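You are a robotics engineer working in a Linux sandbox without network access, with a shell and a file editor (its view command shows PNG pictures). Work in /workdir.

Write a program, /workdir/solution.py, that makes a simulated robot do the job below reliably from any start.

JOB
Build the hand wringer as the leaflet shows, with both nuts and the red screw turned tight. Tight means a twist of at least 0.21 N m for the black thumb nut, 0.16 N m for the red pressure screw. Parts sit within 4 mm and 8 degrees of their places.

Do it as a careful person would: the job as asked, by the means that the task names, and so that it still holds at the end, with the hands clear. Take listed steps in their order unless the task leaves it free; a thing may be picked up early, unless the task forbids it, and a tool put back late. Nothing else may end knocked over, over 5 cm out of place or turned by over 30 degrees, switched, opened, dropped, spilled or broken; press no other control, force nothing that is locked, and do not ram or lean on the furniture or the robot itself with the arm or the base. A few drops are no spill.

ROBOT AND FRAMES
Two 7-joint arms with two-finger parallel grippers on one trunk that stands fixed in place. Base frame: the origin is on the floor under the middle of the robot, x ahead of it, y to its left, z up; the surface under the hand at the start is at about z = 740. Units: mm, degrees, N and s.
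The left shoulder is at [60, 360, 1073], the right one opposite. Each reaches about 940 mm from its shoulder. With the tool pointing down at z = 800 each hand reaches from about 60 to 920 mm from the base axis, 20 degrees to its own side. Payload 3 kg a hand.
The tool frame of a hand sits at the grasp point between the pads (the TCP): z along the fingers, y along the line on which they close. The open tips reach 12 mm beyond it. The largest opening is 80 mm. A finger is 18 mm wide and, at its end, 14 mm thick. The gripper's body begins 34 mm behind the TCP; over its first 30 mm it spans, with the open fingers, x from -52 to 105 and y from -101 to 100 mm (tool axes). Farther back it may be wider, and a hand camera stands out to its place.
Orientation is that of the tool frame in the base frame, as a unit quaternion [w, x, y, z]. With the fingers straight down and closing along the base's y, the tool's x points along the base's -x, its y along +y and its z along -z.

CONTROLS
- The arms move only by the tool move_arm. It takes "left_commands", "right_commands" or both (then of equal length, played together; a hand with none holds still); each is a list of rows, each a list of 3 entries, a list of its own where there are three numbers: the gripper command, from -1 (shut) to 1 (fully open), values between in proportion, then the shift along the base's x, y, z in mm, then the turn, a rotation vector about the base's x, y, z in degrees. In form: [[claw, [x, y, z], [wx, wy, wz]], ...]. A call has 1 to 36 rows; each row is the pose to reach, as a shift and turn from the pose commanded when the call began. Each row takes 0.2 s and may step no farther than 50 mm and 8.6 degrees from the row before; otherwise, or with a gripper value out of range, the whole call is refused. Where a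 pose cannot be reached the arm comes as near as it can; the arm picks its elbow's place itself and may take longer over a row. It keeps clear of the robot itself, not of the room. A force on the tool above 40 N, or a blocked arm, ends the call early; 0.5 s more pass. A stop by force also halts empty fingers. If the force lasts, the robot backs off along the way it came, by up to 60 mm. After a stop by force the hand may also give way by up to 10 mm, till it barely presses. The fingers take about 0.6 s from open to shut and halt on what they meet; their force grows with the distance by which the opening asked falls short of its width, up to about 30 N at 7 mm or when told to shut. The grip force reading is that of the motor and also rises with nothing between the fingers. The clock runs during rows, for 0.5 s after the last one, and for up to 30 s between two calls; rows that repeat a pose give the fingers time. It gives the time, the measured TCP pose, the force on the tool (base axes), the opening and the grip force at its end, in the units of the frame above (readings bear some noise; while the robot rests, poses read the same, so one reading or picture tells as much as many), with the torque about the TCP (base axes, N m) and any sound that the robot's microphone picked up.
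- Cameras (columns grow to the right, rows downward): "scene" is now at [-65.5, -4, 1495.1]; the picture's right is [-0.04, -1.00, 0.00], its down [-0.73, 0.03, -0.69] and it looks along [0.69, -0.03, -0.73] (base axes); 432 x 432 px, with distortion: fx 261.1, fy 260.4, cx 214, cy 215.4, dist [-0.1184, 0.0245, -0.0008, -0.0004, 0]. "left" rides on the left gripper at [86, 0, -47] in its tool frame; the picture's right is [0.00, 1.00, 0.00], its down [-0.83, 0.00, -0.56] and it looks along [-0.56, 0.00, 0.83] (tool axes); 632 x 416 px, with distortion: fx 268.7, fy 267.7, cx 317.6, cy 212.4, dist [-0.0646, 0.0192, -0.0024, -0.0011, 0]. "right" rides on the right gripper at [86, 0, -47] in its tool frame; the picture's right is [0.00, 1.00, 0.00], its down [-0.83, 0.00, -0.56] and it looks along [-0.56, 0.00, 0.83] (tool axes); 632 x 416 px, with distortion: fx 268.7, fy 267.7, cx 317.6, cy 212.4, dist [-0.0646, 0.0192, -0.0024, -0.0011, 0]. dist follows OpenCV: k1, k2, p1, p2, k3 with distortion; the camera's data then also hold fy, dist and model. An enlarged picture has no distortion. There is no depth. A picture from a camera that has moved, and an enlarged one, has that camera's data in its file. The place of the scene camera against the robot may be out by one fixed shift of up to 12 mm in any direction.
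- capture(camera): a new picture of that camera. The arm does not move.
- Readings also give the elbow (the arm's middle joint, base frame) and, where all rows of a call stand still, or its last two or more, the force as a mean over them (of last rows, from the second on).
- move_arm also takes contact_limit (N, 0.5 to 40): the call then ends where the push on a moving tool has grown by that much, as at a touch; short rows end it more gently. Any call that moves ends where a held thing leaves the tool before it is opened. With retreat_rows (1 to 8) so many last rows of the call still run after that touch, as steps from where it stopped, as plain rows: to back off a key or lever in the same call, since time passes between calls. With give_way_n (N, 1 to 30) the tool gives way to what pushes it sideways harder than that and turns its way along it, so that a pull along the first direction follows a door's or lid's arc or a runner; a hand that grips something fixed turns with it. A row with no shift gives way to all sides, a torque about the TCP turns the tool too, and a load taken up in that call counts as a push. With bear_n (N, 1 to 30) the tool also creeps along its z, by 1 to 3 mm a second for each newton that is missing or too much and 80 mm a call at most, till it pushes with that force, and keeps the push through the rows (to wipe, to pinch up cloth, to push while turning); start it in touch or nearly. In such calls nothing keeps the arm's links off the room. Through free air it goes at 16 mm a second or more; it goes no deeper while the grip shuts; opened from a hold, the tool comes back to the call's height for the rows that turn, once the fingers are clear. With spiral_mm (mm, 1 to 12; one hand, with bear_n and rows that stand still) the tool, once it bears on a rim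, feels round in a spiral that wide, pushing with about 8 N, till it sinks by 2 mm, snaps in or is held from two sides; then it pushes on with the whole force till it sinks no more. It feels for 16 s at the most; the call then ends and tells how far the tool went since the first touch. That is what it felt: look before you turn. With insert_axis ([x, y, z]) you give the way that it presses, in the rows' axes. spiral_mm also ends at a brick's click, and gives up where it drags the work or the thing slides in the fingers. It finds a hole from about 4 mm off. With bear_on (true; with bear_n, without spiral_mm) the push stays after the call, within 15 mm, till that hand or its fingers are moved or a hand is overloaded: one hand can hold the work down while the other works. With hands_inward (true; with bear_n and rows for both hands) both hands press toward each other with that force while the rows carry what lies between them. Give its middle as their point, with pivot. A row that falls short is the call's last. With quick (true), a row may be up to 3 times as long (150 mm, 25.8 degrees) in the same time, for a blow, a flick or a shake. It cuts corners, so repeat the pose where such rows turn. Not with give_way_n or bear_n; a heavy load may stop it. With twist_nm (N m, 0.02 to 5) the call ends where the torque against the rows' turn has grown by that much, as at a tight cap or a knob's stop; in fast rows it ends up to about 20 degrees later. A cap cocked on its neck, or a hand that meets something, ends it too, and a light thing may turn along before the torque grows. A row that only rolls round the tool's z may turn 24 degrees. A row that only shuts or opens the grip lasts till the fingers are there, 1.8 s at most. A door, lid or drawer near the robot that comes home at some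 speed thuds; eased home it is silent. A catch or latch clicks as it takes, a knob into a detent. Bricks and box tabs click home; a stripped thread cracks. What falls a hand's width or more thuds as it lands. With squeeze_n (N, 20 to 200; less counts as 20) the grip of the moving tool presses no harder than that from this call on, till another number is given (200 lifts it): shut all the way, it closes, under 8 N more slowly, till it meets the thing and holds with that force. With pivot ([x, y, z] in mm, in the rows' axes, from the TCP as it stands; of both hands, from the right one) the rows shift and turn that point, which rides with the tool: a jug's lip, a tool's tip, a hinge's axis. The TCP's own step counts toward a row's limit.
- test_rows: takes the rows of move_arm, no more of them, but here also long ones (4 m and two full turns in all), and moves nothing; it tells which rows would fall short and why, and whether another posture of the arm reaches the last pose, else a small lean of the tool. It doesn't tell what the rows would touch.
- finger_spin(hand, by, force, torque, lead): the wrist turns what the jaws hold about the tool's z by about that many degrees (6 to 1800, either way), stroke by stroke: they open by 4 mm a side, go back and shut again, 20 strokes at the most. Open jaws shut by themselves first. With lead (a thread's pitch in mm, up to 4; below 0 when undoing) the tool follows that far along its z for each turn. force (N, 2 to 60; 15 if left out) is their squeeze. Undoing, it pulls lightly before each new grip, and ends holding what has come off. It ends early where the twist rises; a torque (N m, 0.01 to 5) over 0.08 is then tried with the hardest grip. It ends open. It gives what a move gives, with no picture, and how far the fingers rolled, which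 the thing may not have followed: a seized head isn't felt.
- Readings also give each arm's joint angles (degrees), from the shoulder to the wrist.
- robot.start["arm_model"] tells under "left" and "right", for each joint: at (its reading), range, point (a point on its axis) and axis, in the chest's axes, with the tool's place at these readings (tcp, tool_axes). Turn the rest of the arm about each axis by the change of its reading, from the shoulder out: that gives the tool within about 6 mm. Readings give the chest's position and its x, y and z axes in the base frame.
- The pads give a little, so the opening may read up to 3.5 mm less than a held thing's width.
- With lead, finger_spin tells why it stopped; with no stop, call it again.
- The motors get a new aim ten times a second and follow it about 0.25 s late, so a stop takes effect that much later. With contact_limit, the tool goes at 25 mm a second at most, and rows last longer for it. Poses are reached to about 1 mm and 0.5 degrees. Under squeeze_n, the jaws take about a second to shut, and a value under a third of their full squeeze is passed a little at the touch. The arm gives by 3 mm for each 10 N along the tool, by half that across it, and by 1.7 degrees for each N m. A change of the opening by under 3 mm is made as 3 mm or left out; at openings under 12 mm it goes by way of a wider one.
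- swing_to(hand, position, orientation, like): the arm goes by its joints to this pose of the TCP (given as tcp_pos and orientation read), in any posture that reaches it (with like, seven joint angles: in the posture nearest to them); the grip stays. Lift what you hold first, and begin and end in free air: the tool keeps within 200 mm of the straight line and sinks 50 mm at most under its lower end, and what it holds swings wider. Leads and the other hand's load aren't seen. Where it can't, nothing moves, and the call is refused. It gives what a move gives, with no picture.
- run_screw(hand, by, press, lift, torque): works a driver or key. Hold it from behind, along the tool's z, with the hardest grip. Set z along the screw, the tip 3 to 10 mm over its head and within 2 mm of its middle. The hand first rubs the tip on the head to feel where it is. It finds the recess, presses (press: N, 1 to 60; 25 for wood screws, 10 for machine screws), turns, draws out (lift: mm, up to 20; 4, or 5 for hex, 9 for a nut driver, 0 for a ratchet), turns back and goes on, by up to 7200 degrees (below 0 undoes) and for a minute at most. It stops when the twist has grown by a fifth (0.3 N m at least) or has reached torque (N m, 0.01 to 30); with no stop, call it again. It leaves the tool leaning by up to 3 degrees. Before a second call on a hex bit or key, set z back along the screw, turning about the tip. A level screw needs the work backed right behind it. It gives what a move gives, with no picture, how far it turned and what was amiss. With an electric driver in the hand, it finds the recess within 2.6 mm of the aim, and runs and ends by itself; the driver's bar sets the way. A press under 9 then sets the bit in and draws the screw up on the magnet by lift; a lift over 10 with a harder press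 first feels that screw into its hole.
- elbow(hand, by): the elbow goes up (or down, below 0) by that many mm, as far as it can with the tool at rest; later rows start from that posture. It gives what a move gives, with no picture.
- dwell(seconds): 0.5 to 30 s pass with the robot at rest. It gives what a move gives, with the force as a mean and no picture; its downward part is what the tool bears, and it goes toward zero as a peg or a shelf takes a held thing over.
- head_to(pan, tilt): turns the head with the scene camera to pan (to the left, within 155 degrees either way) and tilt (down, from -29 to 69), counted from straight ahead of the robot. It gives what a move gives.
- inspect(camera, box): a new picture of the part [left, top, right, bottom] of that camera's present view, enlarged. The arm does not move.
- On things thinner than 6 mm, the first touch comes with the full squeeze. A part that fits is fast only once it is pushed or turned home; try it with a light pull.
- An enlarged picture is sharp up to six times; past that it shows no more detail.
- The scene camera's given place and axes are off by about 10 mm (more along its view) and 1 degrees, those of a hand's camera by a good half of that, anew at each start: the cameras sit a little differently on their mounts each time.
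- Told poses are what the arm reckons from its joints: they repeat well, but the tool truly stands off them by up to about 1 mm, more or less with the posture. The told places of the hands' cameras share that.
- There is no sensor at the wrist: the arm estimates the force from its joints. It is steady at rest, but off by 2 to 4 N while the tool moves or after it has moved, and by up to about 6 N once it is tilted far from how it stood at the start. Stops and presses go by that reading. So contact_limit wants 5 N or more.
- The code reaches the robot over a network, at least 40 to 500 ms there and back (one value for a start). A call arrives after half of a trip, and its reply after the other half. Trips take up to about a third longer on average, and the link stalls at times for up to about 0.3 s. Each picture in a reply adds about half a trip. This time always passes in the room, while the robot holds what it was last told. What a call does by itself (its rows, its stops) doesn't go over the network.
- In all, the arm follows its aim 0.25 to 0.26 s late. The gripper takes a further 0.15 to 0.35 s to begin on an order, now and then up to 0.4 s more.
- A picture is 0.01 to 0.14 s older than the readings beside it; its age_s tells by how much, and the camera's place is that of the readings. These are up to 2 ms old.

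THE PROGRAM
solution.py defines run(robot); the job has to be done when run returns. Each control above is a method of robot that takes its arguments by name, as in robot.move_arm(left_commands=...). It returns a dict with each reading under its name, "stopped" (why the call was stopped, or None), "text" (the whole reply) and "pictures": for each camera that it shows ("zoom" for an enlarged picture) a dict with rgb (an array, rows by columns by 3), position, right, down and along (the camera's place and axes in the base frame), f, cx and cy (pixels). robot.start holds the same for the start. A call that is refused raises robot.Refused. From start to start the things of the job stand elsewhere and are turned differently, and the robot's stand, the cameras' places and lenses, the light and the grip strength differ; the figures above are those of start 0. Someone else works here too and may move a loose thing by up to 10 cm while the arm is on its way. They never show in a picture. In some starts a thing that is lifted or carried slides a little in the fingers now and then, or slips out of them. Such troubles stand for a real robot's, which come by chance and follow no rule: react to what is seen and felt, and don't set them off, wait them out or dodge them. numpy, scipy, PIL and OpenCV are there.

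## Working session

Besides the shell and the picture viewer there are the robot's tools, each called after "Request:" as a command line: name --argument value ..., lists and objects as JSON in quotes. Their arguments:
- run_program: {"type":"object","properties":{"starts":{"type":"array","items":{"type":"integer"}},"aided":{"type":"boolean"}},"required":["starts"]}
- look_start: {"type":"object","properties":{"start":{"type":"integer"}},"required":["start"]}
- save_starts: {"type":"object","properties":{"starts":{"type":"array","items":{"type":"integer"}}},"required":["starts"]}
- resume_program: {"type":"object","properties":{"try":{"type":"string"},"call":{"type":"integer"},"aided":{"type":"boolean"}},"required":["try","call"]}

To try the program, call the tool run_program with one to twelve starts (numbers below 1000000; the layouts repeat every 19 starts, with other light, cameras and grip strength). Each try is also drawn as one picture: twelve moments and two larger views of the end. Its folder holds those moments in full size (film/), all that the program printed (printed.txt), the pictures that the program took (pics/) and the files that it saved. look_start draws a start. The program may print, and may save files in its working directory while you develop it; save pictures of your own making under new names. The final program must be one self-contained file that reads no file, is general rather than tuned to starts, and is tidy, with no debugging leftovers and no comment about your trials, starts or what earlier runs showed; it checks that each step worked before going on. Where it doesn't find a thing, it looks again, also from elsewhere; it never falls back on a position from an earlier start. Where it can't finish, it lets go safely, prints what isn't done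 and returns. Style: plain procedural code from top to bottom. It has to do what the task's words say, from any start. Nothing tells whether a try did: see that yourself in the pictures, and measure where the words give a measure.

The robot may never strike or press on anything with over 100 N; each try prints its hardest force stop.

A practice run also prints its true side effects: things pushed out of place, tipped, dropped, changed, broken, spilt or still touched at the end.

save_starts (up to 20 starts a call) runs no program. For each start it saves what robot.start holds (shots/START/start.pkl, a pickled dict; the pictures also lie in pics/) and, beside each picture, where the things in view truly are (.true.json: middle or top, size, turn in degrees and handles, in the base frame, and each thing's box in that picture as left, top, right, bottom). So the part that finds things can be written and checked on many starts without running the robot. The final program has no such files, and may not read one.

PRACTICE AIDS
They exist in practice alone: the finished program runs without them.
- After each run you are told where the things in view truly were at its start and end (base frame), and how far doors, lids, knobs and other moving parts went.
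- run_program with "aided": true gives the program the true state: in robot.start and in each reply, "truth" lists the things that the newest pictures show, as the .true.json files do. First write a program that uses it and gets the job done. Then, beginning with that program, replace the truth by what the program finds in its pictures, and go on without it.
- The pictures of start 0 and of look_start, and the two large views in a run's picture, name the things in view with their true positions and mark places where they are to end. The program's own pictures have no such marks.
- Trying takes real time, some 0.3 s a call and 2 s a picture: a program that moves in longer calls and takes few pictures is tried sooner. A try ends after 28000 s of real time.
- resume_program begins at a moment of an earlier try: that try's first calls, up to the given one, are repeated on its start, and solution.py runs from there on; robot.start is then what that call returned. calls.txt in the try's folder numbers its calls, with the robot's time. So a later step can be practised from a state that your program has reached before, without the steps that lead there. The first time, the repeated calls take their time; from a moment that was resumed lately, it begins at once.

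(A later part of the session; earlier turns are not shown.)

```bash
cd /workdir && cat src/j_handle.py; cat src/d_search.py
```

```text
# ---------------------------------------------------------------- handling a part

HOVER = 55
SLIPS = ([turn(a * Y) for a in (0, 12, -12, 25, -25, 45, -45)]
         + [shift(x, 0, z) for x, z in ((0, 8), (9, 0), (-9, 0), (18, 0), (-18, 0))])
NUDGES = [(0, 0), (0, 0), (0.8, 0), (-0.8, 0), (0, 0.8), (0, -0.8), (0, 0)]


def above(tool):
    """The pose from which the tool comes down with the fingers passing on both sides of a part."""
    return shift(*HOVER * unit(Z - tool[:3, 1] * tool[2, 1])) @ tool


def let_go(job, arm, opening):
    arm.held = None
    set_fingers(job, arm, opening)
    slide(job, arm, above(arm.tool), 9)
    arm.opening = 80


def grasp(job, part, move):
    """Checks from just above that the part is still there, comes down and closes; tells whether it is held."""
    arm, grip = move.arm, move.grip
    part.pose = part.pose @ move.same
    arm.opening = grip.opening
    if travel(job, arm, above(part.pose @ grip.start), HOVER):
        picture = photograph(job, arm.camera, corners(part), 12)
        trial = Record(shape=part.shape, pose=part.pose)
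        fit([picture], [trial], known(job, part), [freedom([trial], (3, 3, 0.02, 0.01, 0.01, 2), shift(*middle(part)))], NEAR)
        if support([picture], trial, known(job, part)) > SURE / 2 and norm(middle(trial) - middle(part)) < 5:
            part.pose = trial.pose
            tool = part.pose @ grip.start
            feel(job, arm, tool, via=between(arm, arm.tool, above(tool), 5))
            if norm(arm.tool[:3, 3] - tool[:3, 3]) < 3:
                set_fingers(job, arm, 0)
                if abs(arm.gap - grip.width) < 4:
                    arm.held, arm.hold, arm.width, arm.seen = part, inverse(grip.pose), arm.gap, None
                    return True
            arm.balked.append(tool)
            let_go(job, arm, grip.opening)
    arm.opening = 80
    return False


def measure(job, arm, host):
    """Finds how the held part sits against its host, with the hand's and the head's camera; tells whether it could.
    How it sits in the fingers is worked out at first sight, and again when it no longer looks the same."""
    part, pose = arm.held, arm.held.pose
    others = known(job, part)
    region = np.vstack([corners(part), corners(part) - 14 * Z])
    near, far = pictures = [photograph(job, arm.camera, region, 12), photograph(job, job.scene, region, 25)]
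    part.pose = pose if arm.seen is None else near.pose @ arm.seen

    def cameras():
        # From over the threads too little of the frame is in sight to tell the hand's height.
        spread = (0.8, 0.8, 0.1 if part.pitch else 0.8, 0.1, 0.1, 0.1)
        return [freedom([near, part], spread, shift(*arm.tool[:3, 3])), freedom([far], (1.5, 0.1))]

    def in_hand(share):
        return [freedom([part], np.multiply((4, 0.3, 4, 0.2, 5, 0.2), share), arm.tool),
                freedom([part], np.multiply(part.spread, share / 12))]

    fit(pictures, [host] + [part] * (arm.seen is not None), [part] + others, cameras(), (5, 3, 2, 1.5))
    start = part.pose
    results = [(0 if arm.seen is None else support(pictures, part, others) + 0.2, start)]
    for slip in SLIPS:
        part.pose = arm.tool @ slip @ inverse(arm.tool) @ start
        fit(pictures, [part], others, in_hand(1), (9, 6, 4, 2.5, 1.5))
        results.append((support(pictures, part, others) + 0.1 * (slip is SLIPS[0]), part.pose))
        if best_of(results)[0] > 0.75:
            break
    part.pose = best_of(results)[1]
    if part.pose is not start:
        fit(pictures, [part, host], [part] + others, in_hand(0.5) + cameras(), (3, 2, 1.5, 1, 1))
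    if max(support(pictures, part, others), support([near], part, others)) < SURE - 0.15:
        part.pose = pose
        return False
    arm.hold, arm.seen = inverse(arm.tool) @ part.pose, inverse(near.pose) @ part.pose
    return True


def line_up(job, arm, goal, host):
    """Brings the held part to a goal in free air, by sight; tells whether it is still held and seen."""
    part = arm.held
    ends = np.outer((1, -1), Y) * part.shape.high[1]
    for _ in range(3):
        if not (holding(arm) and measure(job, arm, host)):
            return False
        target = nearest(part, goal)
        if np.abs((apply(target, ends) - apply(part.pose, ends)) * (1, 1, 0.25)).max() < 0.4:
            break
        feel(job, arm, target @ inverse(arm.hold))
    return True


def reachable_seat(job, arm, seat):
    """The seat, tilted as little as it takes to leave room for the hand as it now holds the part; or None."""
    part = arm.held
    foot = apply(seat, part.shape.middle) - Z * part.shape.middle[2]
    seats = [turn_about(foot, share * part.cant * arm.tool[:3, 1]) @ seat for share in (0, 0.5, -0.5, 1, -1)]
    tools = np.array([shift(z=part.drop + 2.5) @ nearest(part, pose) @ inverse(arm.hold) for pose in seats])
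    able = np.isfinite(stance_cost(terrain(job, part), arm, tools))
    return seats[able.argmax()] if able.any() else None


def insert(job, arm, seat, host):
    """Takes the held part down to its seat, stage by stage; tells whether it got there."""
    part = arm.held
    heights = part.stages + [part.drop - 1]
    if not (travel(job, arm, shift(z=heights[0] + 30) @ seat @ inverse(arm.hold)) and holding(arm) and measure(job, arm, host)):
        return False
    seat = reachable_seat(job, arm, seat)
    if seat is None:
        return False
    feel(job, arm, shift(z=heights[0]) @ nearest(part, seat) @ inverse(arm.hold), 5)
    stage, nudges = 0, list(NUDGES)
    while nudges and line_up(job, arm, shift(*nudges[0], heights[stage]) @ seat, host):
        feel(job, arm, shift(*nudges[0], heights[stage + 1]) @ nearest(part, seat) @ inverse(arm.hold))
        through = misfit(part, shift(z=heights[stage + 1]) @ seat)[0] < 4
        if through and stage + 2 < len(heights):
            stage += 1
            continue
        if through and holding(arm) and measure(job, arm, host):
            ends = np.outer((1, -1), Y) * part.shape.high[1]
            if (apply(part.pose, ends) - apply(nearest(part, seat), ends))[:, 2].max() < part.drop + 3:
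                return True
        nudges.pop(0)
        slide(job, arm, shift(z=heights[stage] + nearest(part, seat)[2, 3] - part.pose[2, 3]) @ arm.tool, 5)
    return False


def put_down(job, arm):
    """Sets the held part on a free patch of the board or back where it first lay, and lets go."""
    part = arm.held
    goals, costs = resting_places(job, part)
    goals, costs = np.vstack([goals, part.home @ part.alike]), np.append(costs, [20 * part.small] * len(part.alike))

    def best_tool(effort):
        tools = goals @ inverse(arm.hold)
        stances = stance_cost(terrain(job, part), arm, tools, np.full(len(tools), arm.gap + 8))
        ways = norm(tools - arm.tool, axis=(1, 2)) / 10 + norm(turn_vector(tools @ inverse(arm.tool)), axis=1) / 8
        return tools[np.argmin(costs.clip(0, 30) + stances.clip(0, 35) + effort * ways)]

    for _ in range(3):
        if holding(arm) and travel(job, arm, shift(z=45) @ best_tool(0)) and holding(arm):
            measure(job, arm, job.board)
            tool = shift(z=-1) @ best_tool(1)
            feel(job, arm, tool, via=between(arm, arm.tool, shift(z=25) @ tool, 5))
            break
    else:
        if holding(arm):
            feel(job, arm, shift(z=job.board.pose[2, 3] - corners(part)[:, 2].min()) @ arm.tool, 5)
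    lost = not holding(arm)
    let_go(job, arm, arm.width + 14)
    if lost:
        part.pose = None


def twist_borne(job, arm, enough):
    """Grips what lies between the fingers, winds it on in small steps until it resists enough, and lets go. Gives
    the twist that it bore: the change in the wrist's moment as the fingers open, which is free of the reading's bias."""
    start = arm.tool
    set_fingers(job, arm, 0)
    slack = arm.moment
    for _ in range(8):
        drive(job, arm, [arm.tool @ turn(roll * Z) for roll in (2, 4)])
        if dot(slack - arm.moment, start[:3, 2]) > enough:
            break
    wound = arm.moment
    set_fingers(job, arm, arm.width + 14)
    borne = dot(arm.moment - wound, start[:3, 2])
    slide(job, arm, start, 3)
    return borne


def tighten(job, arm, goal):
    """Spins the held part down its thread and lets go; tells whether it has borne more than the twist asked for."""
    part, arm.held = arm.held, None
    start, lowest = arm.tool, (goal @ inverse(arm.hold))[2, 3] + 1
    turns, borne, wanted = 0, 0, part.torque + 0.05
    while borne < wanted and turns < (part.drop + 8) / part.pitch + 2:
        if borne < wanted / 2:
            reply = order(job, 'finger_spin', hand=arm.name, by=720, lead=part.pitch, force=25, torque=wanted)
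            turns += max(reply['fingers rolled'] / 360, 1)
            set_fingers(job, arm, arm.width + 14)
        else:
            turns += 0.5
        slide(job, arm, shift(z=max(lowest - start[2, 3], -turns * part.pitch)) @ start, 3)
        borne = twist_borne(job, arm, wanted + 0.04)
    let_go(job, arm, arm.width + 16)
    part.pose = nearest(part, goal)
    return borne >= wanted


def coaxial(job, arm):
    """Whether the held part can be spun just as it is held."""
    off_axis = norm(inverse(arm.hold)[:2, 3])
    return (angle(arm.tool[:3, 2], -Z) < 3 and off_axis < 1.5
            and np.isfinite(spin_cost(terrain(job, arm.held), arm, arm.tool[None])[0]))


def install(job, part, seat):
    """Works on one part until it is seen in its seat and, if it has a thread, has been felt tight."""
    host = next((other for other in job.parts if other.name == part.host), job.frame)
    tight, awkward = not part.pitch, 11
    for _ in range(12):
        locate(job, part)
        goal = host.pose @ (seat if host is job.frame else inverse(host.seat) @ seat)
        if tight and seated(part, goal):
            break
        off_thread, tilt = misfit(part, shift(z=part.drop / 2) @ goal)
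        if part.pitch and off_thread < part.drop / 2 + 4 and tilt < 15:
            part.pose = turn_about(middle(part), swing(part.pose[:3, 2], Z)) @ part.pose
            move = plan_spin(job, part)
            tight = move is not None and grasp(job, part, move) and tighten(job, move.arm, goal)
            continue
        move = direct = plan_seating(job, part, goal)
        if direct is None or direct.cost > awkward:
            move = plan_regrip(job, part) or direct
        if move is None and tight and seated(part, goal, 1.2):
            break
        if move is None:
            raise Unfinished(f'the {part.name} cannot be gripped where it lies')
        arm, part.home = move.arm, part.pose if part.home is None else part.home
        if not grasp(job, part, move):
            continue
        lifted = slide(job, arm, above(arm.tool), 5, contact_limit=18)
        if lifted and move is direct and insert(job, arm, shift(z=-part.drop) @ move.goal, host):
            if part.pitch and coaxial(job, arm):
                tight = tighten(job, arm, goal)
            else:
                let_go(job, arm, arm.width + part.release)
                part.pose = part.pose if part.pitch else goal
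        elif not holding(arm):
            let_go(job, arm, arm.width)
            part.pose = None
        elif lifted:
            put_down(job, arm)
            awkward += 4
        else:
            let_go(job, arm, move.grip.opening)
    else:
        raise Unfinished(f'the {part.name} would not go into its place')
    part.seat = seat
    rest_on_seat(job, part)


def hang_crank(job):
    """Turns the crank roller, by its body or by its handle, until the crank hangs straight down."""
    roller = next(part for part in job.parts if part.name == 'crank roller')
    for _ in range(4):
        found = look_closely(job, roller)
        rest_on_seat(job, roller)
        if not found or angle(roller.pose[:3, 2], Z) < 4:
            return
        wanted = roller.pose[:3, 1] * dot(roller.pose[:3, 1], swing(roller.pose[:3, 2], Z))
        goals = np.array([turn_about(roller.pose[:3, 3], share * wanted) @ roller.pose for share in (1, 0.5)])
        move = plan(job, roller, roller.grips + CRANK_GRIPS, goals, lambda *_: np.array([0, 5]), 0)
        if move is None:
            return
        change = move.goal @ inverse(roller.pose)
        if grasp(job, roller, move):
            feel(job, move.arm, change @ move.arm.tool, 1)
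            let_go(job, move.arm, move.grip.opening)


def run(robot):
    job = set_up(robot)
    try:
        get_to_know(job)
        for sort in job.kit:
            for seat in sort.seats:
                spare = [part for part in job.parts if part.name == sort.name and part.seat is None]
                install(job, min(spare, key=lambda part: np.inf if part.pose is None else -abs(part.pose[2, 2])), seat)
            if sort.name in ('crank roller', 'thumb nut'):
                hang_crank(job)
    except (Unfinished, robot.Refused) as trouble:
        print('Stopped:', trouble)
    for arm in job.arms if job.frame.pose is not None else ():
        with suppress(Unfinished, robot.Refused):
            if arm.held is not None:
                put_down(job, arm)
            travel(job, arm, arm.park)
    missing = [part.name for part in job.parts if part.grips and part.seat is None]
    print('Not done: ' + ', '.join(missing) if missing else 'The wringer is built.')
# ---------------------------------------------------------------- searching for a thing

CELL = 2.0


def top_view(form, rest):
    """The colours of a shape that lies this way up, seen from above, one pixel to a cell."""
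    half = int(norm(form.high - form.low) / 2 / CELL) + 6
    body = Record(shape=form, pose=rest @ shift(*-form.middle))
    image = np.full((2 * half + 1, 2 * half + 1), ROOM, np.uint8)
    for piece in sorted(form.solids, key=lambda s: apply(body.pose, s.corners)[:, 2].max()):
        pixels = (apply(body.pose, piece.corners)[:, :2] / CELL + half) * 16
        cv2.fillConvexPoly(image, cv2.convexHull(pixels.round().astype(np.int32)), int(piece.colour), shift=4)
    return image


def edge_field(image, softness):
    """Two channels that hold the doubled direction of the edges, as long as the edges are strong."""
    image = image.reshape(*image.shape[:2], -1)
    gy, gx = (ndimage.gaussian_filter(image, (0.7, 0.7, 0), order=order) for order in ((1, 0, 0), (0, 1, 0)))
    return np.dstack([dot(gx, gx) - dot(gy, gy), 2 * dot(gx, gy)]) / (dot(gx, gx) + dot(gy, gy) + softness ** 2)[..., None]


def guesses(pictures, form, rest, centre, radius, floor, count):
    """The likeliest poses, with their scores, of a shape that lies this way up on a floor near a centre."""
    view = top_view(form, rest)
    half = len(view) // 2
    lying = rest @ shift(*-form.middle)
    heights = apply(lying, form.corners)[:, 2]
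    main = apply(lying, form.solids[0].corners)[:, 2]
    level = floor - heights.min() + 0.3 * main.min() + 0.7 * main.max()
    steps = np.arange(-int(radius / CELL) - half, int(radius / CELL) + half + 1) * CELL
    grid = np.dstack([*np.meshgrid(centre[0] + steps, centre[1] + steps), np.full((len(steps),) * 2, level)])
    shares = np.bincount(view.ravel())[:HOLE]
    colours = np.argsort(-shares)[:2]
    ground, views = np.zeros((len(steps), len(steps), 4), np.float32), np.zeros((len(steps), len(steps), 1), np.float32)
    for picture in pictures:
        pixels = project(picture, grid)
        zoom = int(np.clip(np.log2(CELL * picture.focal / norm(picture.pose[:3, 3] - grid.mean((0, 1)))), 0, 3))
        rgb = sample(picture.levels[zoom], pixels / 2 ** zoom)
        shown = in_picture(picture, pixels)[..., None]
        ground += shown * np.dstack([likeness(rgb, colour) for colour in colours] + [edge_field(np.log(rgb + 25), 0.07)])
        views += shown
    ground /= np.maximum(views, 1)
    inside = (view != ROOM).astype(np.float32)
    ring = cv2.dilate(inside, np.ones((11, 11))) - cv2.dilate(inside, np.ones((5, 5)))
    rim = cv2.GaussianBlur(edge_field(inside, 0.2), (0, 0), 0.8)
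    layers = [((view == c) / max(shares[c], 1) - 0.5 * ring / ring.sum()) * shares[c] ** 0.5 / (shares[colours] ** 0.5).sum()
              for c in colours]
    template = np.dstack(layers + [rim / norm(rim, axis=2).sum()]).astype(np.float32)
    best = np.full((len(steps) - 2 * half,) * 2, -9.0)
    yaws = np.zeros(best.shape)
    for yaw in np.arange(0, 360, 3 if half > 40 else 15):
        turned = cv2.warpAffine(template, cv2.getRotationMatrix2D((half, half), -float(yaw), 1), view.shape)
        turned[..., 2:] = turned[..., 2:] @ turn(2 * yaw * Z)[:2, :2].T
        score = cv2.matchTemplate(ground, turned, cv2.TM_CCORR)
        yaws[score > best] = yaw
        best = np.maximum(best, score)
    peaks = sorted(np.argwhere(best == ndimage.maximum_filter(best, 13)), key=lambda at: -best[tuple(at)])[:count]
    return [(best[row, column], shift(*grid[row + half, column + half, :2], floor - heights.min())
             @ turn(yaws[row, column] * Z) @ lying) for row, column in peaks]


def probes(body):
    """About a hundred points inside a body, half of them just under its edges."""
    form = body.shape
    chosen = np.arange(0, len(form.edges), len(form.edges) // 100 + 1)
    centres = np.array([piece.corners.mean(0) for piece in form.solids])[form.edge_solid[chosen]]
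    return apply(body.pose, centres + (form.edges[chosen, :3] - centres) * np.resize([0.87, 0.4], (len(chosen), 1)))


def gaps(points, body):
    """About how far each point lies outside each solid of a body."""
    planes = body.shape.planes @ inverse(body.pose)
    return np.maximum.reduceat(points @ planes[:, :3].T + planes[:, 3], body.shape.starts, axis=1)


def overlap(body, others, depth=0.0):
    """The share of a body that would lie this deep inside other bodies."""
    points = probes(body)
    inside = np.zeros(len(points), bool)
    for other in others:
        outside, holes = gaps(points, other), (other.shape.colours == HOLE) & (other.shape is not body.shape)
        inside |= (outside < -depth).any(1) & ~(outside[:, holes] < 2).any(1)
    return inside.mean()


def floats(body, others):
    """Whether a body would touch nothing."""
    points = apply(body.pose, body.shape.edges[::3, :3])
    return min(points[:, 2].min() - TABLE_HEIGHT, *(gaps(points, other).min() for other in others)) > 3


def rating(pictures, part, others, trial):
    """How well the pictures confirm a trial pose of a part, less what speaks against its lying there."""
    return support(pictures, trial, others) - overlap(trial, others, 1.5) - 0.15 * (part.small and floats(trial, others))


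def refine(pictures, part, others, pose, reaches, level=False):
    """Fits a part from a first guess, if level then without tilting it; gives a score and the pose."""
    trial = Record(shape=part.shape, pose=pose)
    free = freedom([trial], (3, 3, 3, 0.01, 0.01, 8), shift(*middle(trial))) if level else freedom([trial], part.spread)
    fit(pictures, [trial], others, [free], reaches, 300)
    return rating(pictures, part, others, trial), trial.pose


def settled(part, pose):
    """The pose tilted to the nearest way up in which the part can lie."""
    ups = [(rest @ same)[2, :3] for rest in part.rests + part.leans for same in part.alike]
    up = pose[:3, :3] @ max(ups, key=pose[2, :3].dot)
    return turn_about(apply(pose, part.shape.middle), swing(up, Z)) @ pose


def best_of(results):
    return max(results, key=lambda result: result[0], default=(0.0, None))


def search(pictures, part, others, centre, radius, floor):
    """The best score and pose for a part near a centre."""
    found = [guess for rest in part.rests + part.leans for guess in guesses(pictures, part.shape, rest, centre, radius, floor, 6)]
    trials = [min((Record(shape=part.shape, pose=shift(z=rise) @ pose) for rise in (-BOARD_HEIGHT, 0, 6)),
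                  key=lambda trial: overlap(trial, others)) for _, pose in sorted(found, key=lambda guess: -guess[0])]
    trials = [trial for trial in trials if overlap(trial, others) < 0.25][:2 + len(found) // 3]
    return best_of(refine(pictures, part, others, trial.pose, (10, 7, 4, 2.5, 1.5)) for trial in trials)
```

```bash
cd /workdir && dev/F 026_start214; echo; dev/F 026_start218
```

```text
 6.0 #5 frame [511.05 -3.51 749. 0. 0. 0.24] [1. 1. 1.09] 3.3
 33.9 #19 survey frame
 66.6 #37 survey frame
 66.6 #37 calibrated [515.32 0.62 748.16 0.04 -0.02 -0.02] (array([3.25, -6.07, -2.04, -0.27, -0.33, 0.64]), array([1.02, 1. , 1.09])) (array([-2.46, -2.68, -1.15, 0.1 , -0.44, -0.28]), array([0.97, 1. , 1.12])) 1.6
 74.4 #42 leaflet True [191.5 -359.9 -9. -0. 0. -4.]
 74.4 #42 stock 150.3 [('drip gutt', [-91.0, -433.0, 0.0]), ('crank rol', [-150.0, 16.0, 21.0]), ('apron boa', [-96.0, 396.0, 7.0]), ('apron boa', [-95.0, 314.0, 7.0]), ('plain rol', [-90.0, 225.0, 21.0]), ('bearing b', [85.0, 338.0, 0.0]), ('bearing b', [85.0, 401.0, 0.0]), ('red sprin', [85.0, 279.0, 0.0]), ('red sprin', [85.0, 224.0, 0.0]), ('pressure ', [-90.0, -258.0, 5.0]), ('top bar', [-90.0, -340.0, 6.0]), ('thumb nut', [83.0, -245.0, -1.0]), ('thumb nut', [85.0, -338.0, -1.0]), ('pressure ', [35.0, -490.0, 26.0]), ('screw hol', [80.0, -428.0, -1.0])]
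 111.3 #48 scene [-5.79 13.96 -2.26 1.23 0.08 0.05] 0.3
 129.9 #56 look drip gutter True [-89.5 -435. -0.2 0.7 0.9 -90.] 0.76 3.4
 129.9 #56 plan drip gutter right 1.9 w 56 70 pick [-89.4 -435.4 23.8 1. 0.2 -0.] put [-0. 0. 35.2 0. -0. 90.] 0.3
 141.1 #60 grasp True 55.9 [-90.2 -434.7 -0.2 0.7 0.9 -89.9] 0.86
 158.0 #66 measure True [1.4 -0.1 57.5 -0.3 0.5 -0.7] in [-1.5 -0.3 24.9 -0.2 -0.8 90.6] 0.8 0.5
 161.0 #69 measure True [0.3 -0.5 28.6 -0.2 -0.2 0.3] in [-1. -0.2 24.7 0.1 -0.6 90.6] 0.74 0.5
 162.6 #72 measure True [-0.5 0.4 28.2 0.3 0.3 -0.2] in [-1.1 0.2 24.6 0.1 -0.7 90.5] 0.78 0.4
 164.1 #75 measure True [0. -0.1 28.4 -0.2 -0.2 -0.2] in [-0.9 -0.3 24.3 0.1 -0.6 90.6] 0.76 0.4
 167.5 #79 measure True [-0.2 -0.5 10.7 -0.1 -0. 0.2] in [-0.9 0.4 24.6 0.2 -0.6 90.5] 0.72 0.4
 167.5 #79 insert True 55.9
 183.3 #88 look drip gutter True [0.1 0.6 12.2 0.2 -1.6 0.4] 0.8 1.9
 183.3 #88 DONE drip gutter [0.8 1.7]
 197.2 #95 look crank roller True [-149. 16.1 21.4 -0. 77.8 0.] 0.8 4.6
 197.2 #95 plan crank roller right 3.2 w 42 56 pick [-149.4 16.1 24.4 -4.8 -4.8 89.9] put [-0.2 -0. 80.8 -3.1 -3.1 90.] 0.3
 212.2 #99 grasp True 41.8 [-150.7 12.6 21.4 -0. 77.8 0.] 0.96
 219.7 #103 measure True [1. 3.3 243.3 0.1 80. 0.] in [-4.2 -3.1 0.4 -64.8 -64.8 72.2] 0.76 0.6
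 222.9 #106 measure True [-0.4 0.6 212.5 0.1 80. -0.] in [-4.1 -3.3 0.6 -64.7 -64.8 72.1] 0.76 0.5
 224.6 #109 measure True [-0.2 -0.7 213. 0.1 80. -0.] in [-4.2 -3.2 0.7 -64.8 -64.8 72.1] 0.76 0.5
 226.2 #112 measure True [0.2 0.6 212.5 0.1 80. -0.] in [-5. -3.2 0.4 -64.8 -64.8 72.2] 0.76 0.4
 234.0 #117 measure True [1. 0.8 140.5 -0.3 80. 0.2] in [-3.2 -3.7 0.3 -64.9 -64.8 72.] 0.9 0.5
 235.6 #120 measure True [-0.5 -0.2 137.3 0.2 80.1 -0.2] in [-3. -3.8 0.1 -64.9 -64.7 72.1] 0.91 0.4
 237.2 #123 measure True [-0.4 -0.3 137.7 0.1 80.1 -0.2] in [-3. -3.6 0.2 -64.8 -64.8 72.1] 0.9 0.4
 244.2 #128 measure True [-0.1 -1. 77.3 0.3 80. -0.2] in [-3.5 -2.8 0.1 -64.8 -65. 72.3] 0.86 0.5
 244.2 #128 insert True 41.8
 258.2 #136 look crank roller True [-0.8 -0.4 77.5 -0.1 4. 0.1] 0.67 4.9
 258.2 #136 DONE crank roller [0.9 0.1]
 281.8 #145 look crank roller True [-0.9 -0.2 77.6 -0. -1.5 0.] 0.47 10.2
 281.8 #145 crank -1.5 frame [515.32 0.62 -0.02]
 299.6 #152 look apron board True [-95. 396.1 4.9 -0.4 -0.1 90.] 0.93 2.0
 299.6 #152 plan apron board None 0.3
 299.6 #152 plan apron board None 0.3
 299.6 #152 plan apron board left 8.3 w 49.7 63.7 pick [-65.1 396.2 19.1 -0.2 0.7 0.] put [-155. -106. 13.6 0.5 0.9 -60.] 0.8
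 315.8 #157 grasp True 49.6 [-94.7 396.9 4.9 0.1 -0.4 -90.] 0.99
 330.6 #164 measure True [-175.5 -69.5 46.2 -0.2 0.2 -150.6] in [1. 41.7 12.5 -0.6 0.6 90.3] 0.95 1.5
 335.3 #165 move_arm left [370.6, -103.8, 846.7] F [-1.5, -0.8, -2.5] o 49.6 r10 touch
 338.6 #167 put down
 354.0 #175 look apron board False [-173.9 -74.7 86. 0.2 -0.1 -134.] 0.06 5.9
 389.9 #193 stock 9.1 [('apron boa', [-157.0, -78.0, 8.0]), ('apron boa', [-95.0, 314.0, 6.0]), ('plain rol', [-90.0, 225.0, 20.0]), ('bearing b', [86.0, 338.0, -0.0]), ('bearing b', [85.0, 401.0, -0.0]), ('red sprin', [85.0, 280.0, -0.0]), ('red sprin', [85.0, 225.0, -0.0]), ('pressure ', [-89.0, -260.0, 5.0]), ('top bar', [-90.0, -342.0, 6.0]), ('thumb nut', [83.0, -247.0, 1.0]), ('thumb nut', [85.0, -340.0, 0.0]), ('pressure ', [36.0, -483.0, 18.0]), ('screw hol', [79.0, -429.0, 0.0])]
 412.3 #199 look apron board True [-156.9 -77.9 6. 0.8 -2.1 -134.2] 0.82 1.8
 412.3 #199 plan apron board left 1.3 w 49.7 63.7 pick [-157.2 -77.6 20. -0.7 -1.7 -44.2] put [62. 0. 99. -0. -0. -90.] 0.3
 431.4 #207 grasp True 49.6 [-156.6 -79.2 6. 0.8 -2.1 -134.2] 0.63
 436.2 #209 move_arm left [357.7, -78.6, 959.5] F [-1.5, -0.8, -2.4] o 0.0 r5 held thing left the tool
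 436.2 #209 TRAVEL FAILED left [577.29 0.52 898.18 -127.29 -127.24 -0.07] [357.7 -78.6 959.5 66.62 165.12 -0.89]
 436.2 #209 insert False 0.0
 471.3 #228 stock 8.6 [('apron boa', [-169.0, -37.0, 6.0]), ('apron boa', [-95.0, 314.0, 6.0]), ('plain rol', [-90.0, 225.0, 21.0]), ('bearing b', [86.0, 338.0, 0.0]), ('bearing b', [85.0, 401.0, 0.0]), ('red sprin', [85.0, 280.0, 0.0]), ('red sprin', [84.0, 225.0, 0.0]), ('pressure ', [-90.0, -260.0, 5.0]), ('top bar', [-90.0, -342.0, 6.0]), ('thumb nut', [83.0, -247.0, 0.0]), ('thumb nut', [85.0, -340.0, -0.0]), ('pressure ', [35.0, -483.0, 26.0]), ('screw hol', [80.0, -429.0, -0.0])]
 492.4 #234 look apron board True [-168.4 -36.7 5.5 2.2 -1.6 -139.6] 0.95 1.7
 492.4 #234 plan apron board left 1.1 w 49.7 63.7 pick [-168.8 -36.5 19.5 0.3 -2.2 -49.6] put [62. 0. 99. -0. -0. -90.] 0.3
 510.6 #241 grasp True 49.6 [-167.2 -39. 5.5 2.2 -1.7 -139.6] 0.91
 517.1 #243 move_arm left [484.2, -15.3, 1011.8] F [-0.1, 1.0, -0.8] o 0.0 r13 held thing left the tool
 517.1 #243 TRAVEL FAILED left [577.29 0.52 898.18 -127.29 -127.24 -0.07] [484.2 -15.3 1011.8 107.38 143.17 0.18]
 517.1 #243 insert False 0.0
 554.0 #264 stock 9.3 [('apron boa', [-94.0, 314.0, -0.0]), ('apron boa', [-95.0, 314.0, 6.0]), ('plain rol', [-90.0, 225.0, 20.0]), ('bearing b', [86.0, 338.0, -0.0]), ('bearing b', [86.0, 401.0, 0.0]), ('red sprin', [85.0, 279.0, 0.0]), ('red sprin', [84.0, 225.0, 0.0]), ('pressure ', [-89.0, -260.0, 5.0]), ('top bar', [-90.0, -342.0, 6.0]), ('thumb nut', [83.0, -247.0, 0.0]), ('thumb nut', [85.0, -340.0, 0.0]), ('pressure ', [35.0, -482.0, 27.0]), ('screw hol', [80.0, -429.0, 0.0])]
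 590.9 #275 look apron board False [-94.4 313.6 -0.5 0.1 -0.2 -90.4] 0.44 5.3
 628.6 #294 stock 9.9 [('apron boa', [-95.0, 313.0, 2.0]), ('apron boa', [-95.0, 314.0, 6.0]), ('plain rol', [-90.0, 225.0, 20.0]), ('bearing b', [85.0, 339.0, 0.0]), ('bearing b', [85.0, 401.0, 0.0]), ('red sprin', [85.0, 279.0, 0.0]), ('red sprin', [85.0, 225.0, -0.0]), ('pressure ', [-89.0, -260.0, 5.0]), ('top bar', [-90.0, -342.0, 6.0]), ('thumb nut', [82.0, -247.0, 1.0]), ('thumb nut', [85.0, -340.0, 0.0]), ('pressure ', [34.0, -482.0, 28.0]), ('screw hol', [79.0, -429.0, 0.0])]
 664.7 #304 look apron board False [-94.7 313. 1.9 0. -0.1 -90.] 0.38 5.0
 701.6 #323 stock 9.5 [('apron boa', [-100.0, 44.0, 8.0]), ('apron boa', [-95.0, 314.0, 6.0]), ('plain rol', [-90.0, 225.0, 20.0]), ('bearing b', [86.0, 338.0, 0.0]), ('bearing b', [85.0, 401.0, 0.0]), ('red sprin', [85.0, 280.0, 0.0]), ('red sprin', [85.0, 225.0, 0.0]), ('pressure ', [-89.0, -260.0, 5.0]), ('top bar', [-90.0, -342.0, 6.0]), ('thumb nut', [83.0, -247.0, 1.0]), ('thumb nut', [85.0, -340.0, -0.0]), ('pressure ', [35.0, -482.0, 27.0]), ('screw hol', [80.0, -429.0, 0.0])]
 727.5 #329 look apron board True [-99.7 44.2 7. -0.8 -0.6 11.] 0.68 2.3
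 727.5 #329 plan apron board None 0.3
 727.5 #329 plan apron board None 0.3
 727.5 #329 plan apron board None 0.4
 737.2 #333 end cpu 296.892497187

 5.9 #5 frame [560.69 43.33 749. 0. 0. 0.25] [0.96 1. 1.07] 3.4
 33.1 #19 survey frame
 61.4 #34 survey frame
 61.4 #34 calibrated [565.58 49.74 747.19 0. -0.07 -0.] (array([2.2 , 2.87, 10.48, 0.16, -0.64, -0.56]), array([0.98, 1. , 1.06])) (array([5.27, -1.25, 8.88, 0.13, -0.32, -0.4]), array([1. , 1. , 1.04])) 1.6
 68.8 #39 leaflet True [189.3 -330. -9. -0. -0. -2.]
 68.8 #39 stock 148.1 [('drip gutt', [-91.0, -434.0, 0.0]), ('crank rol', [-150.0, 15.0, 22.0]), ('apron boa', [-95.0, 314.0, 7.0]), ('apron boa', [-96.0, 396.0, 7.0]), ('plain rol', [-90.0, 225.0, 22.0]), ('bearing b', [85.0, 338.0, 0.0]), ('bearing b', [85.0, 401.0, 0.0]), ('red sprin', [58.0, 473.0, -0.0]), ('red sprin', [84.0, 224.0, 0.0]), ('pressure ', [-90.0, -259.0, 5.0]), ('top bar', [-90.0, -340.0, 6.0]), ('thumb nut', [85.0, -338.0, -1.0]), ('thumb nut', [94.0, -205.0, -0.0]), ('pressure ', [80.0, -432.0, 2.0]), ('screw hol', [80.0, -428.0, -0.0])]
 105.6 #45 scene [-2.14 -3.84 5.34 -0.04 -0.26 0.48] 0.3
 114.1 #50 look drip gutter True [-90. -435.3 -0.3 0.7 -0.9 89.9] 0.64 2.4
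 114.1 #50 plan drip gutter right 2.0 w 56 70 pick [-90.1 -435.8 23.7 1. -0.1 -0.] put [0. 0. 35.2 0. -0. 90.] 0.3
 129.0 #55 grasp True 55.7 [-91.3 -435.4 -0.3 0.9 0.7 -89.9] 0.95
 145.7 #61 measure True [1.2 1.3 58. -0.6 -0.1 -0.8] in [-1.4 -1.4 24.6 0.5 -0.6 90.6] 0.94 0.6
 148.6 #64 measure True [-0.8 -0.6 27.4 -0.2 -0.1 0.3] in [-0.9 -1.1 24.8 0.5 -0.5 90.7] 0.68 0.5
 150.1 #67 measure True [0.6 -0.2 28.7 0.4 -0.1 -0.2] in [-0.8 -0.9 24.9 0.5 -0.5 90.6] 0.74 0.5
 151.6 #70 measure True [-0.4 0.5 28.2 -0.2 0.4 0.3] in [-0.8 -1.2 24.8 0.6 -0.6 90.5] 0.73 0.4
 154.8 #74 measure True [-0.7 -0. 11.7 0.4 0.2 0.8] in [-0.8 -0.8 24.4 0.1 -0.5 90.] 0.85 0.6
 154.8 #74 insert True 55.7
 168.7 #82 look drip gutter True [-1.3 0.7 10.5 -0.2 1.2 0.7] 0.88 1.8
 168.7 #82 DONE drip gutter [1.1 1.4]
 177.1 #87 look crank roller True [-149.2 15.6 20.7 -0.1 78. -0.1] 0.83 1.8
 177.1 #87 plan crank roller right 3.2 w 42 56 pick [-149.5 15.6 23.6 -4.8 -4.6 89.9] put [-0.2 0. 80.8 -3.1 -3.1 90.] 0.4
 188.7 #92 grasp True 41.8 [-149.2 15.6 20.7 -0.1 78. -0.] 0.83
 196.9 #97 measure True [1. -0.8 244.3 -0.5 78.5 -0.] in [-3.5 0.4 0.1 -63.9 -64.2 72.6] 0.53 2.2
 201.6 #100 measure True [0.3 0.6 212.2 -0.5 78.5 -0.] in [-3.8 -0.2 0.2 -63.8 -64.3 72.6] 0.54 0.5
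 203.0 #103 measure True [-0.1 -0.5 213.6 0.4 78.5 -0.] in [-3.3 0.3 0. -63.8 -64.1 72.7] 0.53 0.4
 204.4 #106 measure True [-0.1 0.3 212.6 0.4 78.5 -0.] in [-3.4 0.6 0.1 -63.8 -64.1 72.7] 0.53 0.4
 212.4 #111 measure True [0.4 0.2 138.3 -0.1 78.5 0.3] in [-2.4 0.3 0. -63.9 -64.1 72.7] 0.56 0.4
 214.0 #114 measure True [-0.3 -0.1 137.9 0.1 78.8 -0.1] in [-3. 0.4 -0.1 -63.9 -64.2 72.7] 0.56 0.4
 215.4 #117 measure True [-0.2 0.1 138.1 0.2 78.8 -0.1] in [-3. 0.2 -0.1 -64. -64.1 72.7] 0.56 0.5
 222.2 #122 measure True [-0.3 -0.2 78.2 -0. 78.7 -0.1] in [-2.7 0.6 -0.3 -63.9 -64.2 72.8] 0.73 0.5
 222.2 #122 insert True 41.8
 250.3 #135 look crank roller True [-0.5 0.4 77.6 0. -4.7 0.] 0.56 9.6
 250.3 #135 DONE crank roller [0.7 0.]
 280.3 #146 look crank roller True [-0.7 0.2 77.8 0. -1.2 0.1] 0.57 9.7
 280.3 #146 crank -1.2 frame [565.58 49.74 -0.]
 302.9 #156 survey frame
 312.6 #160 look apron board True [-95.3 397.4 7.1 0.3 -0.2 90.] 0.96 1.8
 312.6 #160 plan apron board left 1.0 w 49.7 63.7 pick [-95.3 397.3 21.1 0.3 0. -0.] put [62. 0. 99. -0. -0. -90.] 0.4
 324.7 #164 grasp True 49.4 [-96. 397.8 7.1 0.2 0.3 -90.] 0.92
 339.3 #170 measure True [62. -0.7 132.9 1.4 -0.4 179.3] in [0.2 -0.5 16.8 0.8 0.6 90.3] 0.98 0.5
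 342.0 #173 measure True [62.6 1.4 105.9 -0.1 0.5 179.9] in [0.5 0.6 16.8 0.7 0.5 90.3] 0.98 0.4
 343.4 #176 measure True [61.5 -0.2 106.6 -0.1 -0.4 179.9] in [0.6 0.4 16. 0.7 0.4 90.2] 0.97 0.3
 344.7 #179 measure True [62.6 -0.6 105.8 0.1 -0.4 -179.5] in [0.9 0.4 16.7 0.7 0.5 90.2] 0.99 0.4
 348.3 #183 measure True [61.9 -1. 84.5 0.1 0.2 179.9] in [0.5 -0.7 15.9 0.6 0.6 90.2] 0.97 0.4
 348.3 #183 insert True 49.4
 360.0 #190 look apron board True [61.5 -1. 84.6 -0. 0.8 0.1] 0.88 2.1
 360.0 #190 DONE apron board [1. 0.8]
 370.0 #196 look apron board True [-95. 314.2 6. -0.1 -0.1 90.] 0.97 1.7
 370.0 #196 plan apron board left 1.4 w 49.7 63.7 pick [-95. 314.2 20. -0. -0.1 0.] put [-62. 0. 99. -0. -0. -90.] 0.3
 383.0 #201 grasp True 49.4 [-94.3 315.7 6. 0.1 -0.1 -90.] 0.89
 396.7 #207 measure True [-61.3 1. 135.2 0.1 -0.5 -179.8] in [1. 1.5 14.5 0. 0. 89.8] 0.7 0.6
 399.6 #210 measure True [-62.7 0.2 106.4 0.1 -0.5 -179.8] in [0.1 1.5 13.4 -0.1 0.1 89.8] 0.94 0.4
 401.0 #213 measure True [-61.8 0.2 105.9 -0.2 -0.3 179.7] in [0.5 1.2 14. 0. -0. 89.7] 0.94 0.4
 402.4 #216 measure True [-61.6 0.1 105.6 0.2 0.3 -179.8] in [0.7 1.2 14.3 -0. 0.1 89.6] 0.93 0.4
 405.9 #220 measure True [-62.2 0.4 85. -0. 0.1 179.7] in [0.2 1.5 13.8 -0. -0. 89.7] 0.7 0.3
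 405.9 #220 insert True 49.4
 417.6 #227 look apron board True [-61.8 -0.1 84.3 0. 0.2 -0.2] 0.91 2.2
 417.6 #227 DONE apron board [0.2 0.3]
 433.5 #236 survey frame
 443.1 #240 look plain roller True [-89.9 225.2 21.8 0. -0. 89.9] 0.87 1.9
 443.1 #240 plan plain roller left 2.7 w 42 56 pick [-119.9 225.2 24.8 -0. -0. 179.9] put [0. -30. 122.8 -0. -0. -90.] 0.5
 455.6 #245 grasp True 41.5 [-89.2 225.3 21.8 0. -0. 90.] 0.99
 464.8 #250 measure True [1.7 -0.7 245.3 -0.2 0.8 -179.7] in [1.7 28.8 3.5 -0.1 -0.2 90.] 0.55 2.1
 469.3 #253 measure True [0.1 -0.4 212. 0.2 0. 179.8] in [1.1 28.7 4.4 -0.1 -0.2 90.] 0.54 0.4
 470.7 #256 measure True [-0. 0.5 212.6 0.3 0. 179.8] in [0.8 28.8 4.1 -0.2 -0.2 90.] 0.55 0.4
 472.1 #259 measure True [0.1 -0.6 213.2 0.3 0.1 179.8] in [0.9 28.7 4.4 -0.2 -0.1 90.] 0.55 0.4
 480.0 #264 measure True [0.3 -0.4 137.8 -0.4 0.5 -179.6] in [1.4 28.5 3.5 -0.1 -0.2 90.] 0.55 0.5
 481.4 #267 measure True [-0.3 0.6 137.5 0.4 -0.1 179.9] in [1.3 28.8 3.7 -0.2 -0.1 89.9] 0.56 0.4
 482.9 #270 measure True [-0.3 -0.6 138.5 0.4 -0.1 180.] in [1.3 28.5 4. -0.2 -0.1 89.9] 0.56 0.4
 486.2 #274 measure True [0.5 0.3 119.4 0.3 0. 180.] in [1.3 28.4 4.1 -0.2 -0.1 90.] 0.56 0.4
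 486.2 #274 insert True 41.5
 497.8 #281 look plain roller True [1.2 1. 119.5 -0.2 0. -0.1] 0.85 2.1
 497.8 #281 DONE plain roller [1.6 0.2]
 509.4 #287 look bearing block True [85. 340.4 2. 0. 0.1 0.2] 0.65 3.3
 509.4 #287 plan bearing block left 5.0 w 13.4 27.4 pick [86. 340.4 24. 0. 7.6 0.2] put [0.9 -127. 168.9 0. 7.5 0.] 0.5
 523.2 #292 grasp True 13.2 [83.9 340.7 2. 0. 0.1 -0.1] 0.84
 532.8 #297 measure True [0.3 -125.8 253.3 -0.5 -0.1 -1.] in [0.9 -0.9 28.3 0.7 7.5 1.] 0.82 0.5
 535.4 #300 measure True [0.3 -126.8 231. 0. -0.1 0.] in [0.4 -1.1 27.4 0.6 7.6 0.8] 0.78 0.4
 538.8 #303 measure True [0.3 -127.4 199.6 -0. -0.1 -0.] in [0.4 -0.9 28.1 0.6 7.6 0.8] 0.66 0.4
 543.6 #306 measure True [0.6 -127.3 144.5 -0. 0.1 0.3] in [-0.7 -1.3 28.5 0.6 7.6 1.] 0.79 0.4
 543.6 #306 insert True 13.2
 560.3 #315 look bearing block True [-0.6 -126.7 126.4 0. 0.1 -0.3] 0.58 4.1
 560.3 #315 DONE bearing block [0.7 0.3]
 574.5 #321 look bearing block True [84.5 400.4 1.8 0. 0.1 -0.] 0.64 3.2
 574.5 #321 plan bearing block left 5.1 w 13.4 27.4 pick [85.5 400.4 23.8 0. 7.6 -0.] put [-0.9 127. 168.9 -11.8 0. 179.6] 0.5
 586.8 #325 grasp True 13.2 [84. 400.6 1.8 0. 0.1 0.] 0.75
 597.5 #330 measure True [0.3 126.2 257. -0.3 -0.4 179.8] in [0.9 -0.5 25.1 0.2 7.2 0.5] 0.85 0.5
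 600.2 #333 measure True [-0.6 127. 231.3 -0.3 -0.4 179.8] in [-0.1 -0.7 23.9 0.2 7.2 0.4] 0.84 0.4
 601.6 #336 measure True [0.4 127.1 229.8 0.5 0.4 179.8] in [0.3 -0.7 23.5 0.1 7.1 0.4] 0.84 0.4
 604.9 #339 measure True [0.5 127.2 200.4 0.1 0.4 -179.7] in [0.8 -0.7 23.6 0.1 7.2 0.4] 0.85 0.4
 606.3 #342 measure True [-0.6 126.8 199.7 -0.1 0.4 179.8] in [0.5 -0.6 23.9 0.2 7.3 0.4] 0.85 0.4
 607.7 #345 measure True [0.5 127. 200.2 -0.1 -0.4 179.8] in [0.6 -0.9 23.6 0.1 7.3 0.5] 0.86 0.4
 613.3 #349 measure True [-1.1 127.4 145.9 -0.5 -0.1 -179.9] in [-0.4 -0.8 24.1 0.1 7.3 0.5] 0.89 0.4
 613.3 #349 insert True 13.2
 628.5 #357 look bearing block True [-0. 127.6 125.7 0. 0.1 0.2] 0.76 4.5
 628.5 #357 DONE bearing block [0.6 0.2]
 642.6 #364 look red spring True [84.8 225.6 0.8 0. 0. 44.4] 0.98 1.9
 642.6 #364 plan red spring left 8.5 w 21.5 35.5 pick [87.2 226.2 18.2 -3.7 29.9 14.1] put [-2.4 -126.4 168.1 -42.8 5.6 159.8] 2.1
 657.0 #369 grasp True 21.1 [83.7 225.6 0.8 0. 0.1 14.6] 1.0
 672.1 #376 measure True [0.5 -126.4 236.8 11.6 -1.3 164.6] in [4.4 -0. 15.3 -0. 37.7 -0.1] 0.91 0.4
 675.1 #379 measure True [-0.2 -126.7 202.8 -4.5 0.3 164.8] in [4. 0.7 16.2 -0. 37.7 -0.1] 0.94 0.3
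 678.1 #380 move_arm left [561.6, -75.5, 945.6] F [1.1, -1.9, 1.4] o 21.1 r10 touch
 679.7 #383 measure True [0.4 -126.4 204.2 -4.7 0.5 165.] in [4.1 0.4 15.9 0.1 37.7 -0.2] 0.89 0.3
 681.0 #386 measure True [-0.7 -127.5 203.8 -4.6 0.6 165.] in [4.1 0.9 16.2 -0. 37.6 -0.2] 0.95 0.3
 682.3 #389 measure True [0.5 -126.5 203.9 -3.9 0.6 165.] in [4. 0.4 16.1 0.1 37.7 -0.1] 0.9 0.3
 686.1 #391 move_arm left [561.0, -75.9, 946.8] F [0.1, -1.5, 1.6] o 21.1 r9 touch
 687.7 #394 measure True [0.3 -126.7 204.2 -4.6 0.6 165.] in [4.2 0.4 16.2 -0. 37.5 -0.2] 0.92 0.3
 689.0 #397 measure True [0. -126.7 203.8 -4.6 0.5 165.] in [3.9 0.5 16.2 0. 37.6 -0.3] 0.89 0.3
 690.3 #400 measure True [1.5 -127.2 204.1 -3.9 0.7 165.] in [4. 0.8 15.6 -0.1 37.7 -0.] 0.92 0.3
 694.2 #402 move_arm left [562.3, -76.2, 944.7] F [2.4, -0.8, 3.0] o 21.1 r10 touch
 695.8 #405 measure True [1.2 -127.5 203.7 -4.6 0.6 165.] in [4.1 0.8 15.7 -0. 37.5 -0.2] 0.91 0.3
 697.1 #408 measure True [-0.8 -126.9 203.7 -4.6 0.6 165.] in [4.1 0.6 15.8 -0. 37.7 -0.1] 0.93 0.3
 700.4 #409 move_arm left [559.3, -76.6, 942.2] F [0.1, -0.6, 3.3] o 21.1 r11 touch
 702.0 #412 measure True [-0.7 -126.6 203.5 -3.9 0.6 165.1] in [4.1 0.6 15.9 -0.1 37.6 -0.1] 0.94 0.3
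 703.4 #415 measure True [0. -127.1 204.4 -4.6 0.6 165.] in [4.6 0.6 15.6 -0. 37.6 -0.2] 0.95 0.4
 704.8 #418 measure True [-0.1 -126. 203.1 -4.6 0.5 165.] in [4.2 0.8 15.9 0. 37.6 -0.2] 0.94 0.3
 707.7 #419 move_arm left [560.5, -75.4, 947.1] F [-0.5, 0.0, 2.0] o 21.1 r9 touch
 709.1 #422 measure True [0.4 -125.1 203.8 -3.9 0.7 165.1] in [4.2 0.8 15.8 0. 37.7 -0.2] 0.87 0.3
 710.4 #425 measure True [-0.5 -129. 203.6 -4.6 0.5 165.] in [4.3 0.6 15.4 -0. 37.7 -0.2] 0.91 0.3
 711.8 #428 measure True [0.6 -127.5 203.7 -4.6 0.6 165.] in [4. 0.9 15.6 -0.1 37.7 -0.2] 0.87 0.4
 715.9 #430 move_arm left [560.0, -77.3, 942.8] F [-0.9, 0.0, 0.0] o 21.1 r11 touch
 717.5 #433 measure True [0.4 -127.4 203.7 -3.9 0.7 165.1] in [3.7 0.9 15.9 0. 37.7 -0.2] 0.93 0.3
 720.7 #434 move_arm left [559.9, -77.2, 942.6] F [0.1, -1.5, 1.3] o 21.1 r10 touch
 722.3 #435 insert False 21.1
 730.3 #440 measure True [-171. -101.6 47.7 -16.3 -4. -149.6] in [4. -0.7 15.2 0.1 37.7 -0.1] 0.88 0.2
 734.8 #441 move_arm left [392.8, -51.4, 766.1] F [-1.9, 0.6, 3.0] o 21.1 r14 touch
 737.9 #443 put down
 751.3 #452 survey frame
 766.3 #460 look red spring True [-171.6 -100.9 1.3 -0.1 0.1 -134.8] 0.94 1.9
 766.3 #460 plan red spring right 2.6 w 21.5 35.5 pick [-170.6 -100.4 24.2 -2.1 7.9 30.2] put [1.1 -127. 173.7 -0. 8. 0.] 3.2
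 787.3 #468 grasp True 20.4 [-172. -102.4 1.3 0. 0.1 30.1] 0.98
 794.6 #472 measure True [1.3 -124.6 234.1 -0.1 -5.8 0.2] in [2.4 -1.8 25.2 0.1 13.8 -0.2] 0.97 0.4
 797.5 #475 measure True [0.4 -126.6 205.1 0.2 0.2 0.2] in [2.6 -2. 24.1 0.2 13.7 -0.1] 0.95 0.3
 802.4 #478 measure True [0.8 -127. 148.7 0.2 0. 0.2] in [1.6 -2. 24.8 0.2 13.8 -0.1] 0.63 0.3
 802.4 #478 insert True 20.4
 815.7 #485 look red spring True [-0.7 -127.2 145.7 0. 0.1 1.1] 0.84 2.3
 815.7 #485 DONE red spring [0.7 0.1]
 836.9 #497 survey frame
 850.6 #503 look red spring True [57.1 474.7 3.4 -58.3 81.5 77.6] 0.79 2.2
 850.6 #503 plan red spring None 1.5
 850.6 #503 plan red spring left 11.6 w 21.5 35.5 pick [58.1 489.8 7.9 -20.4 -19. -92.1] put [73.1 280. 19.4 0. 43.1 0.] 6.6
 869.4 #508 grasp True 21.1 [57.4 473.9 3.4 -72.1 -67.3 -72.1] 0.95
 879.6 #513 measure True [75.1 279.5 46.5 -1.9 -20.9 -0.6] in [4.7 -0.3 16.6 1.8 63.8 1.1] 0.84 1.1
 887.3 #516 put down
 896.7 #522 look red spring True [75.4 280.9 1.2 0. 0.1 9.3] 0.91 1.8
 896.7 #522 plan red spring left 2.6 w 21.5 35.5 pick [76.6 280.8 24.1 0.4 8.1 -5.7] put [-1.1 127. 173.7 -12.6 0. 179.6] 1.6
 910.5 #527 grasp True 21.1 [74.7 281.1 1.2 0. 0.1 -5.2] 0.99
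 917.9 #529 move_arm left [609.7, 267.5, 1023.5] F [-0.5, 2.0, -0.2] o 0.0 r18 held thing left the tool
 917.9 #529 TRAVEL FAILED left [564.08 176.98 1003.92 179.51 -0.03 12.67] [609.7 267.5 1023.5 -111.3 -139.71 1.07]
 917.9 #529 insert False 0.0
 951.6 #548 stock 5.7 [('red sprin', [-9.0, -216.0, 24.0]), ('pressure ', [-89.0, -261.0, 5.0]), ('top bar', [-90.0, -342.0, 6.0]), ('thumb nut', [84.0, -341.0, 0.0]), ('thumb nut', [93.0, -208.0, 1.0]), ('pressure ', [81.0, -435.0, 3.0]), ('screw hol', [80.0, -430.0, 0.0])]
 979.5 #556 look red spring False [-9. -216.4 23.5 -66.4 63.3 74.9] 0.27 4.4
1015.3 #573 stock 5.5 [('red sprin', [-9.0, -216.0, 23.0]), ('pressure ', [-89.0, -261.0, 5.0]), ('top bar', [-90.0, -342.0, 5.0]), ('thumb nut', [85.0, -341.0, 0.0]), ('thumb nut', [93.0, -208.0, 0.0]), ('pressure ', [80.0, -436.0, 3.0]), ('screw hol', [80.0, -430.0, -0.0])]
1043.2 #581 look red spring False [-9.2 -216.2 22.9 -65.9 63.6 74.6] 0.28 4.6
1081.1 #600 stock 5.5 [('red sprin', [-9.0, -216.0, 23.0]), ('pressure ', [-89.0, -261.0, 5.0]), ('top bar', [-90.0, -342.0, 6.0]), ('thumb nut', [85.0, -341.0, 0.0]), ('thumb nut', [93.0, -208.0, 1.0]), ('pressure ', [80.0, -434.0, 3.0]), ('screw hol', [80.0, -430.0, -0.0])]
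1108.7 #608 look red spring False [-9.2 -216.2 23.3 -66.6 62.4 73.6] 0.34 4.3
1118.1 #612 end cpu 335.56891038
```

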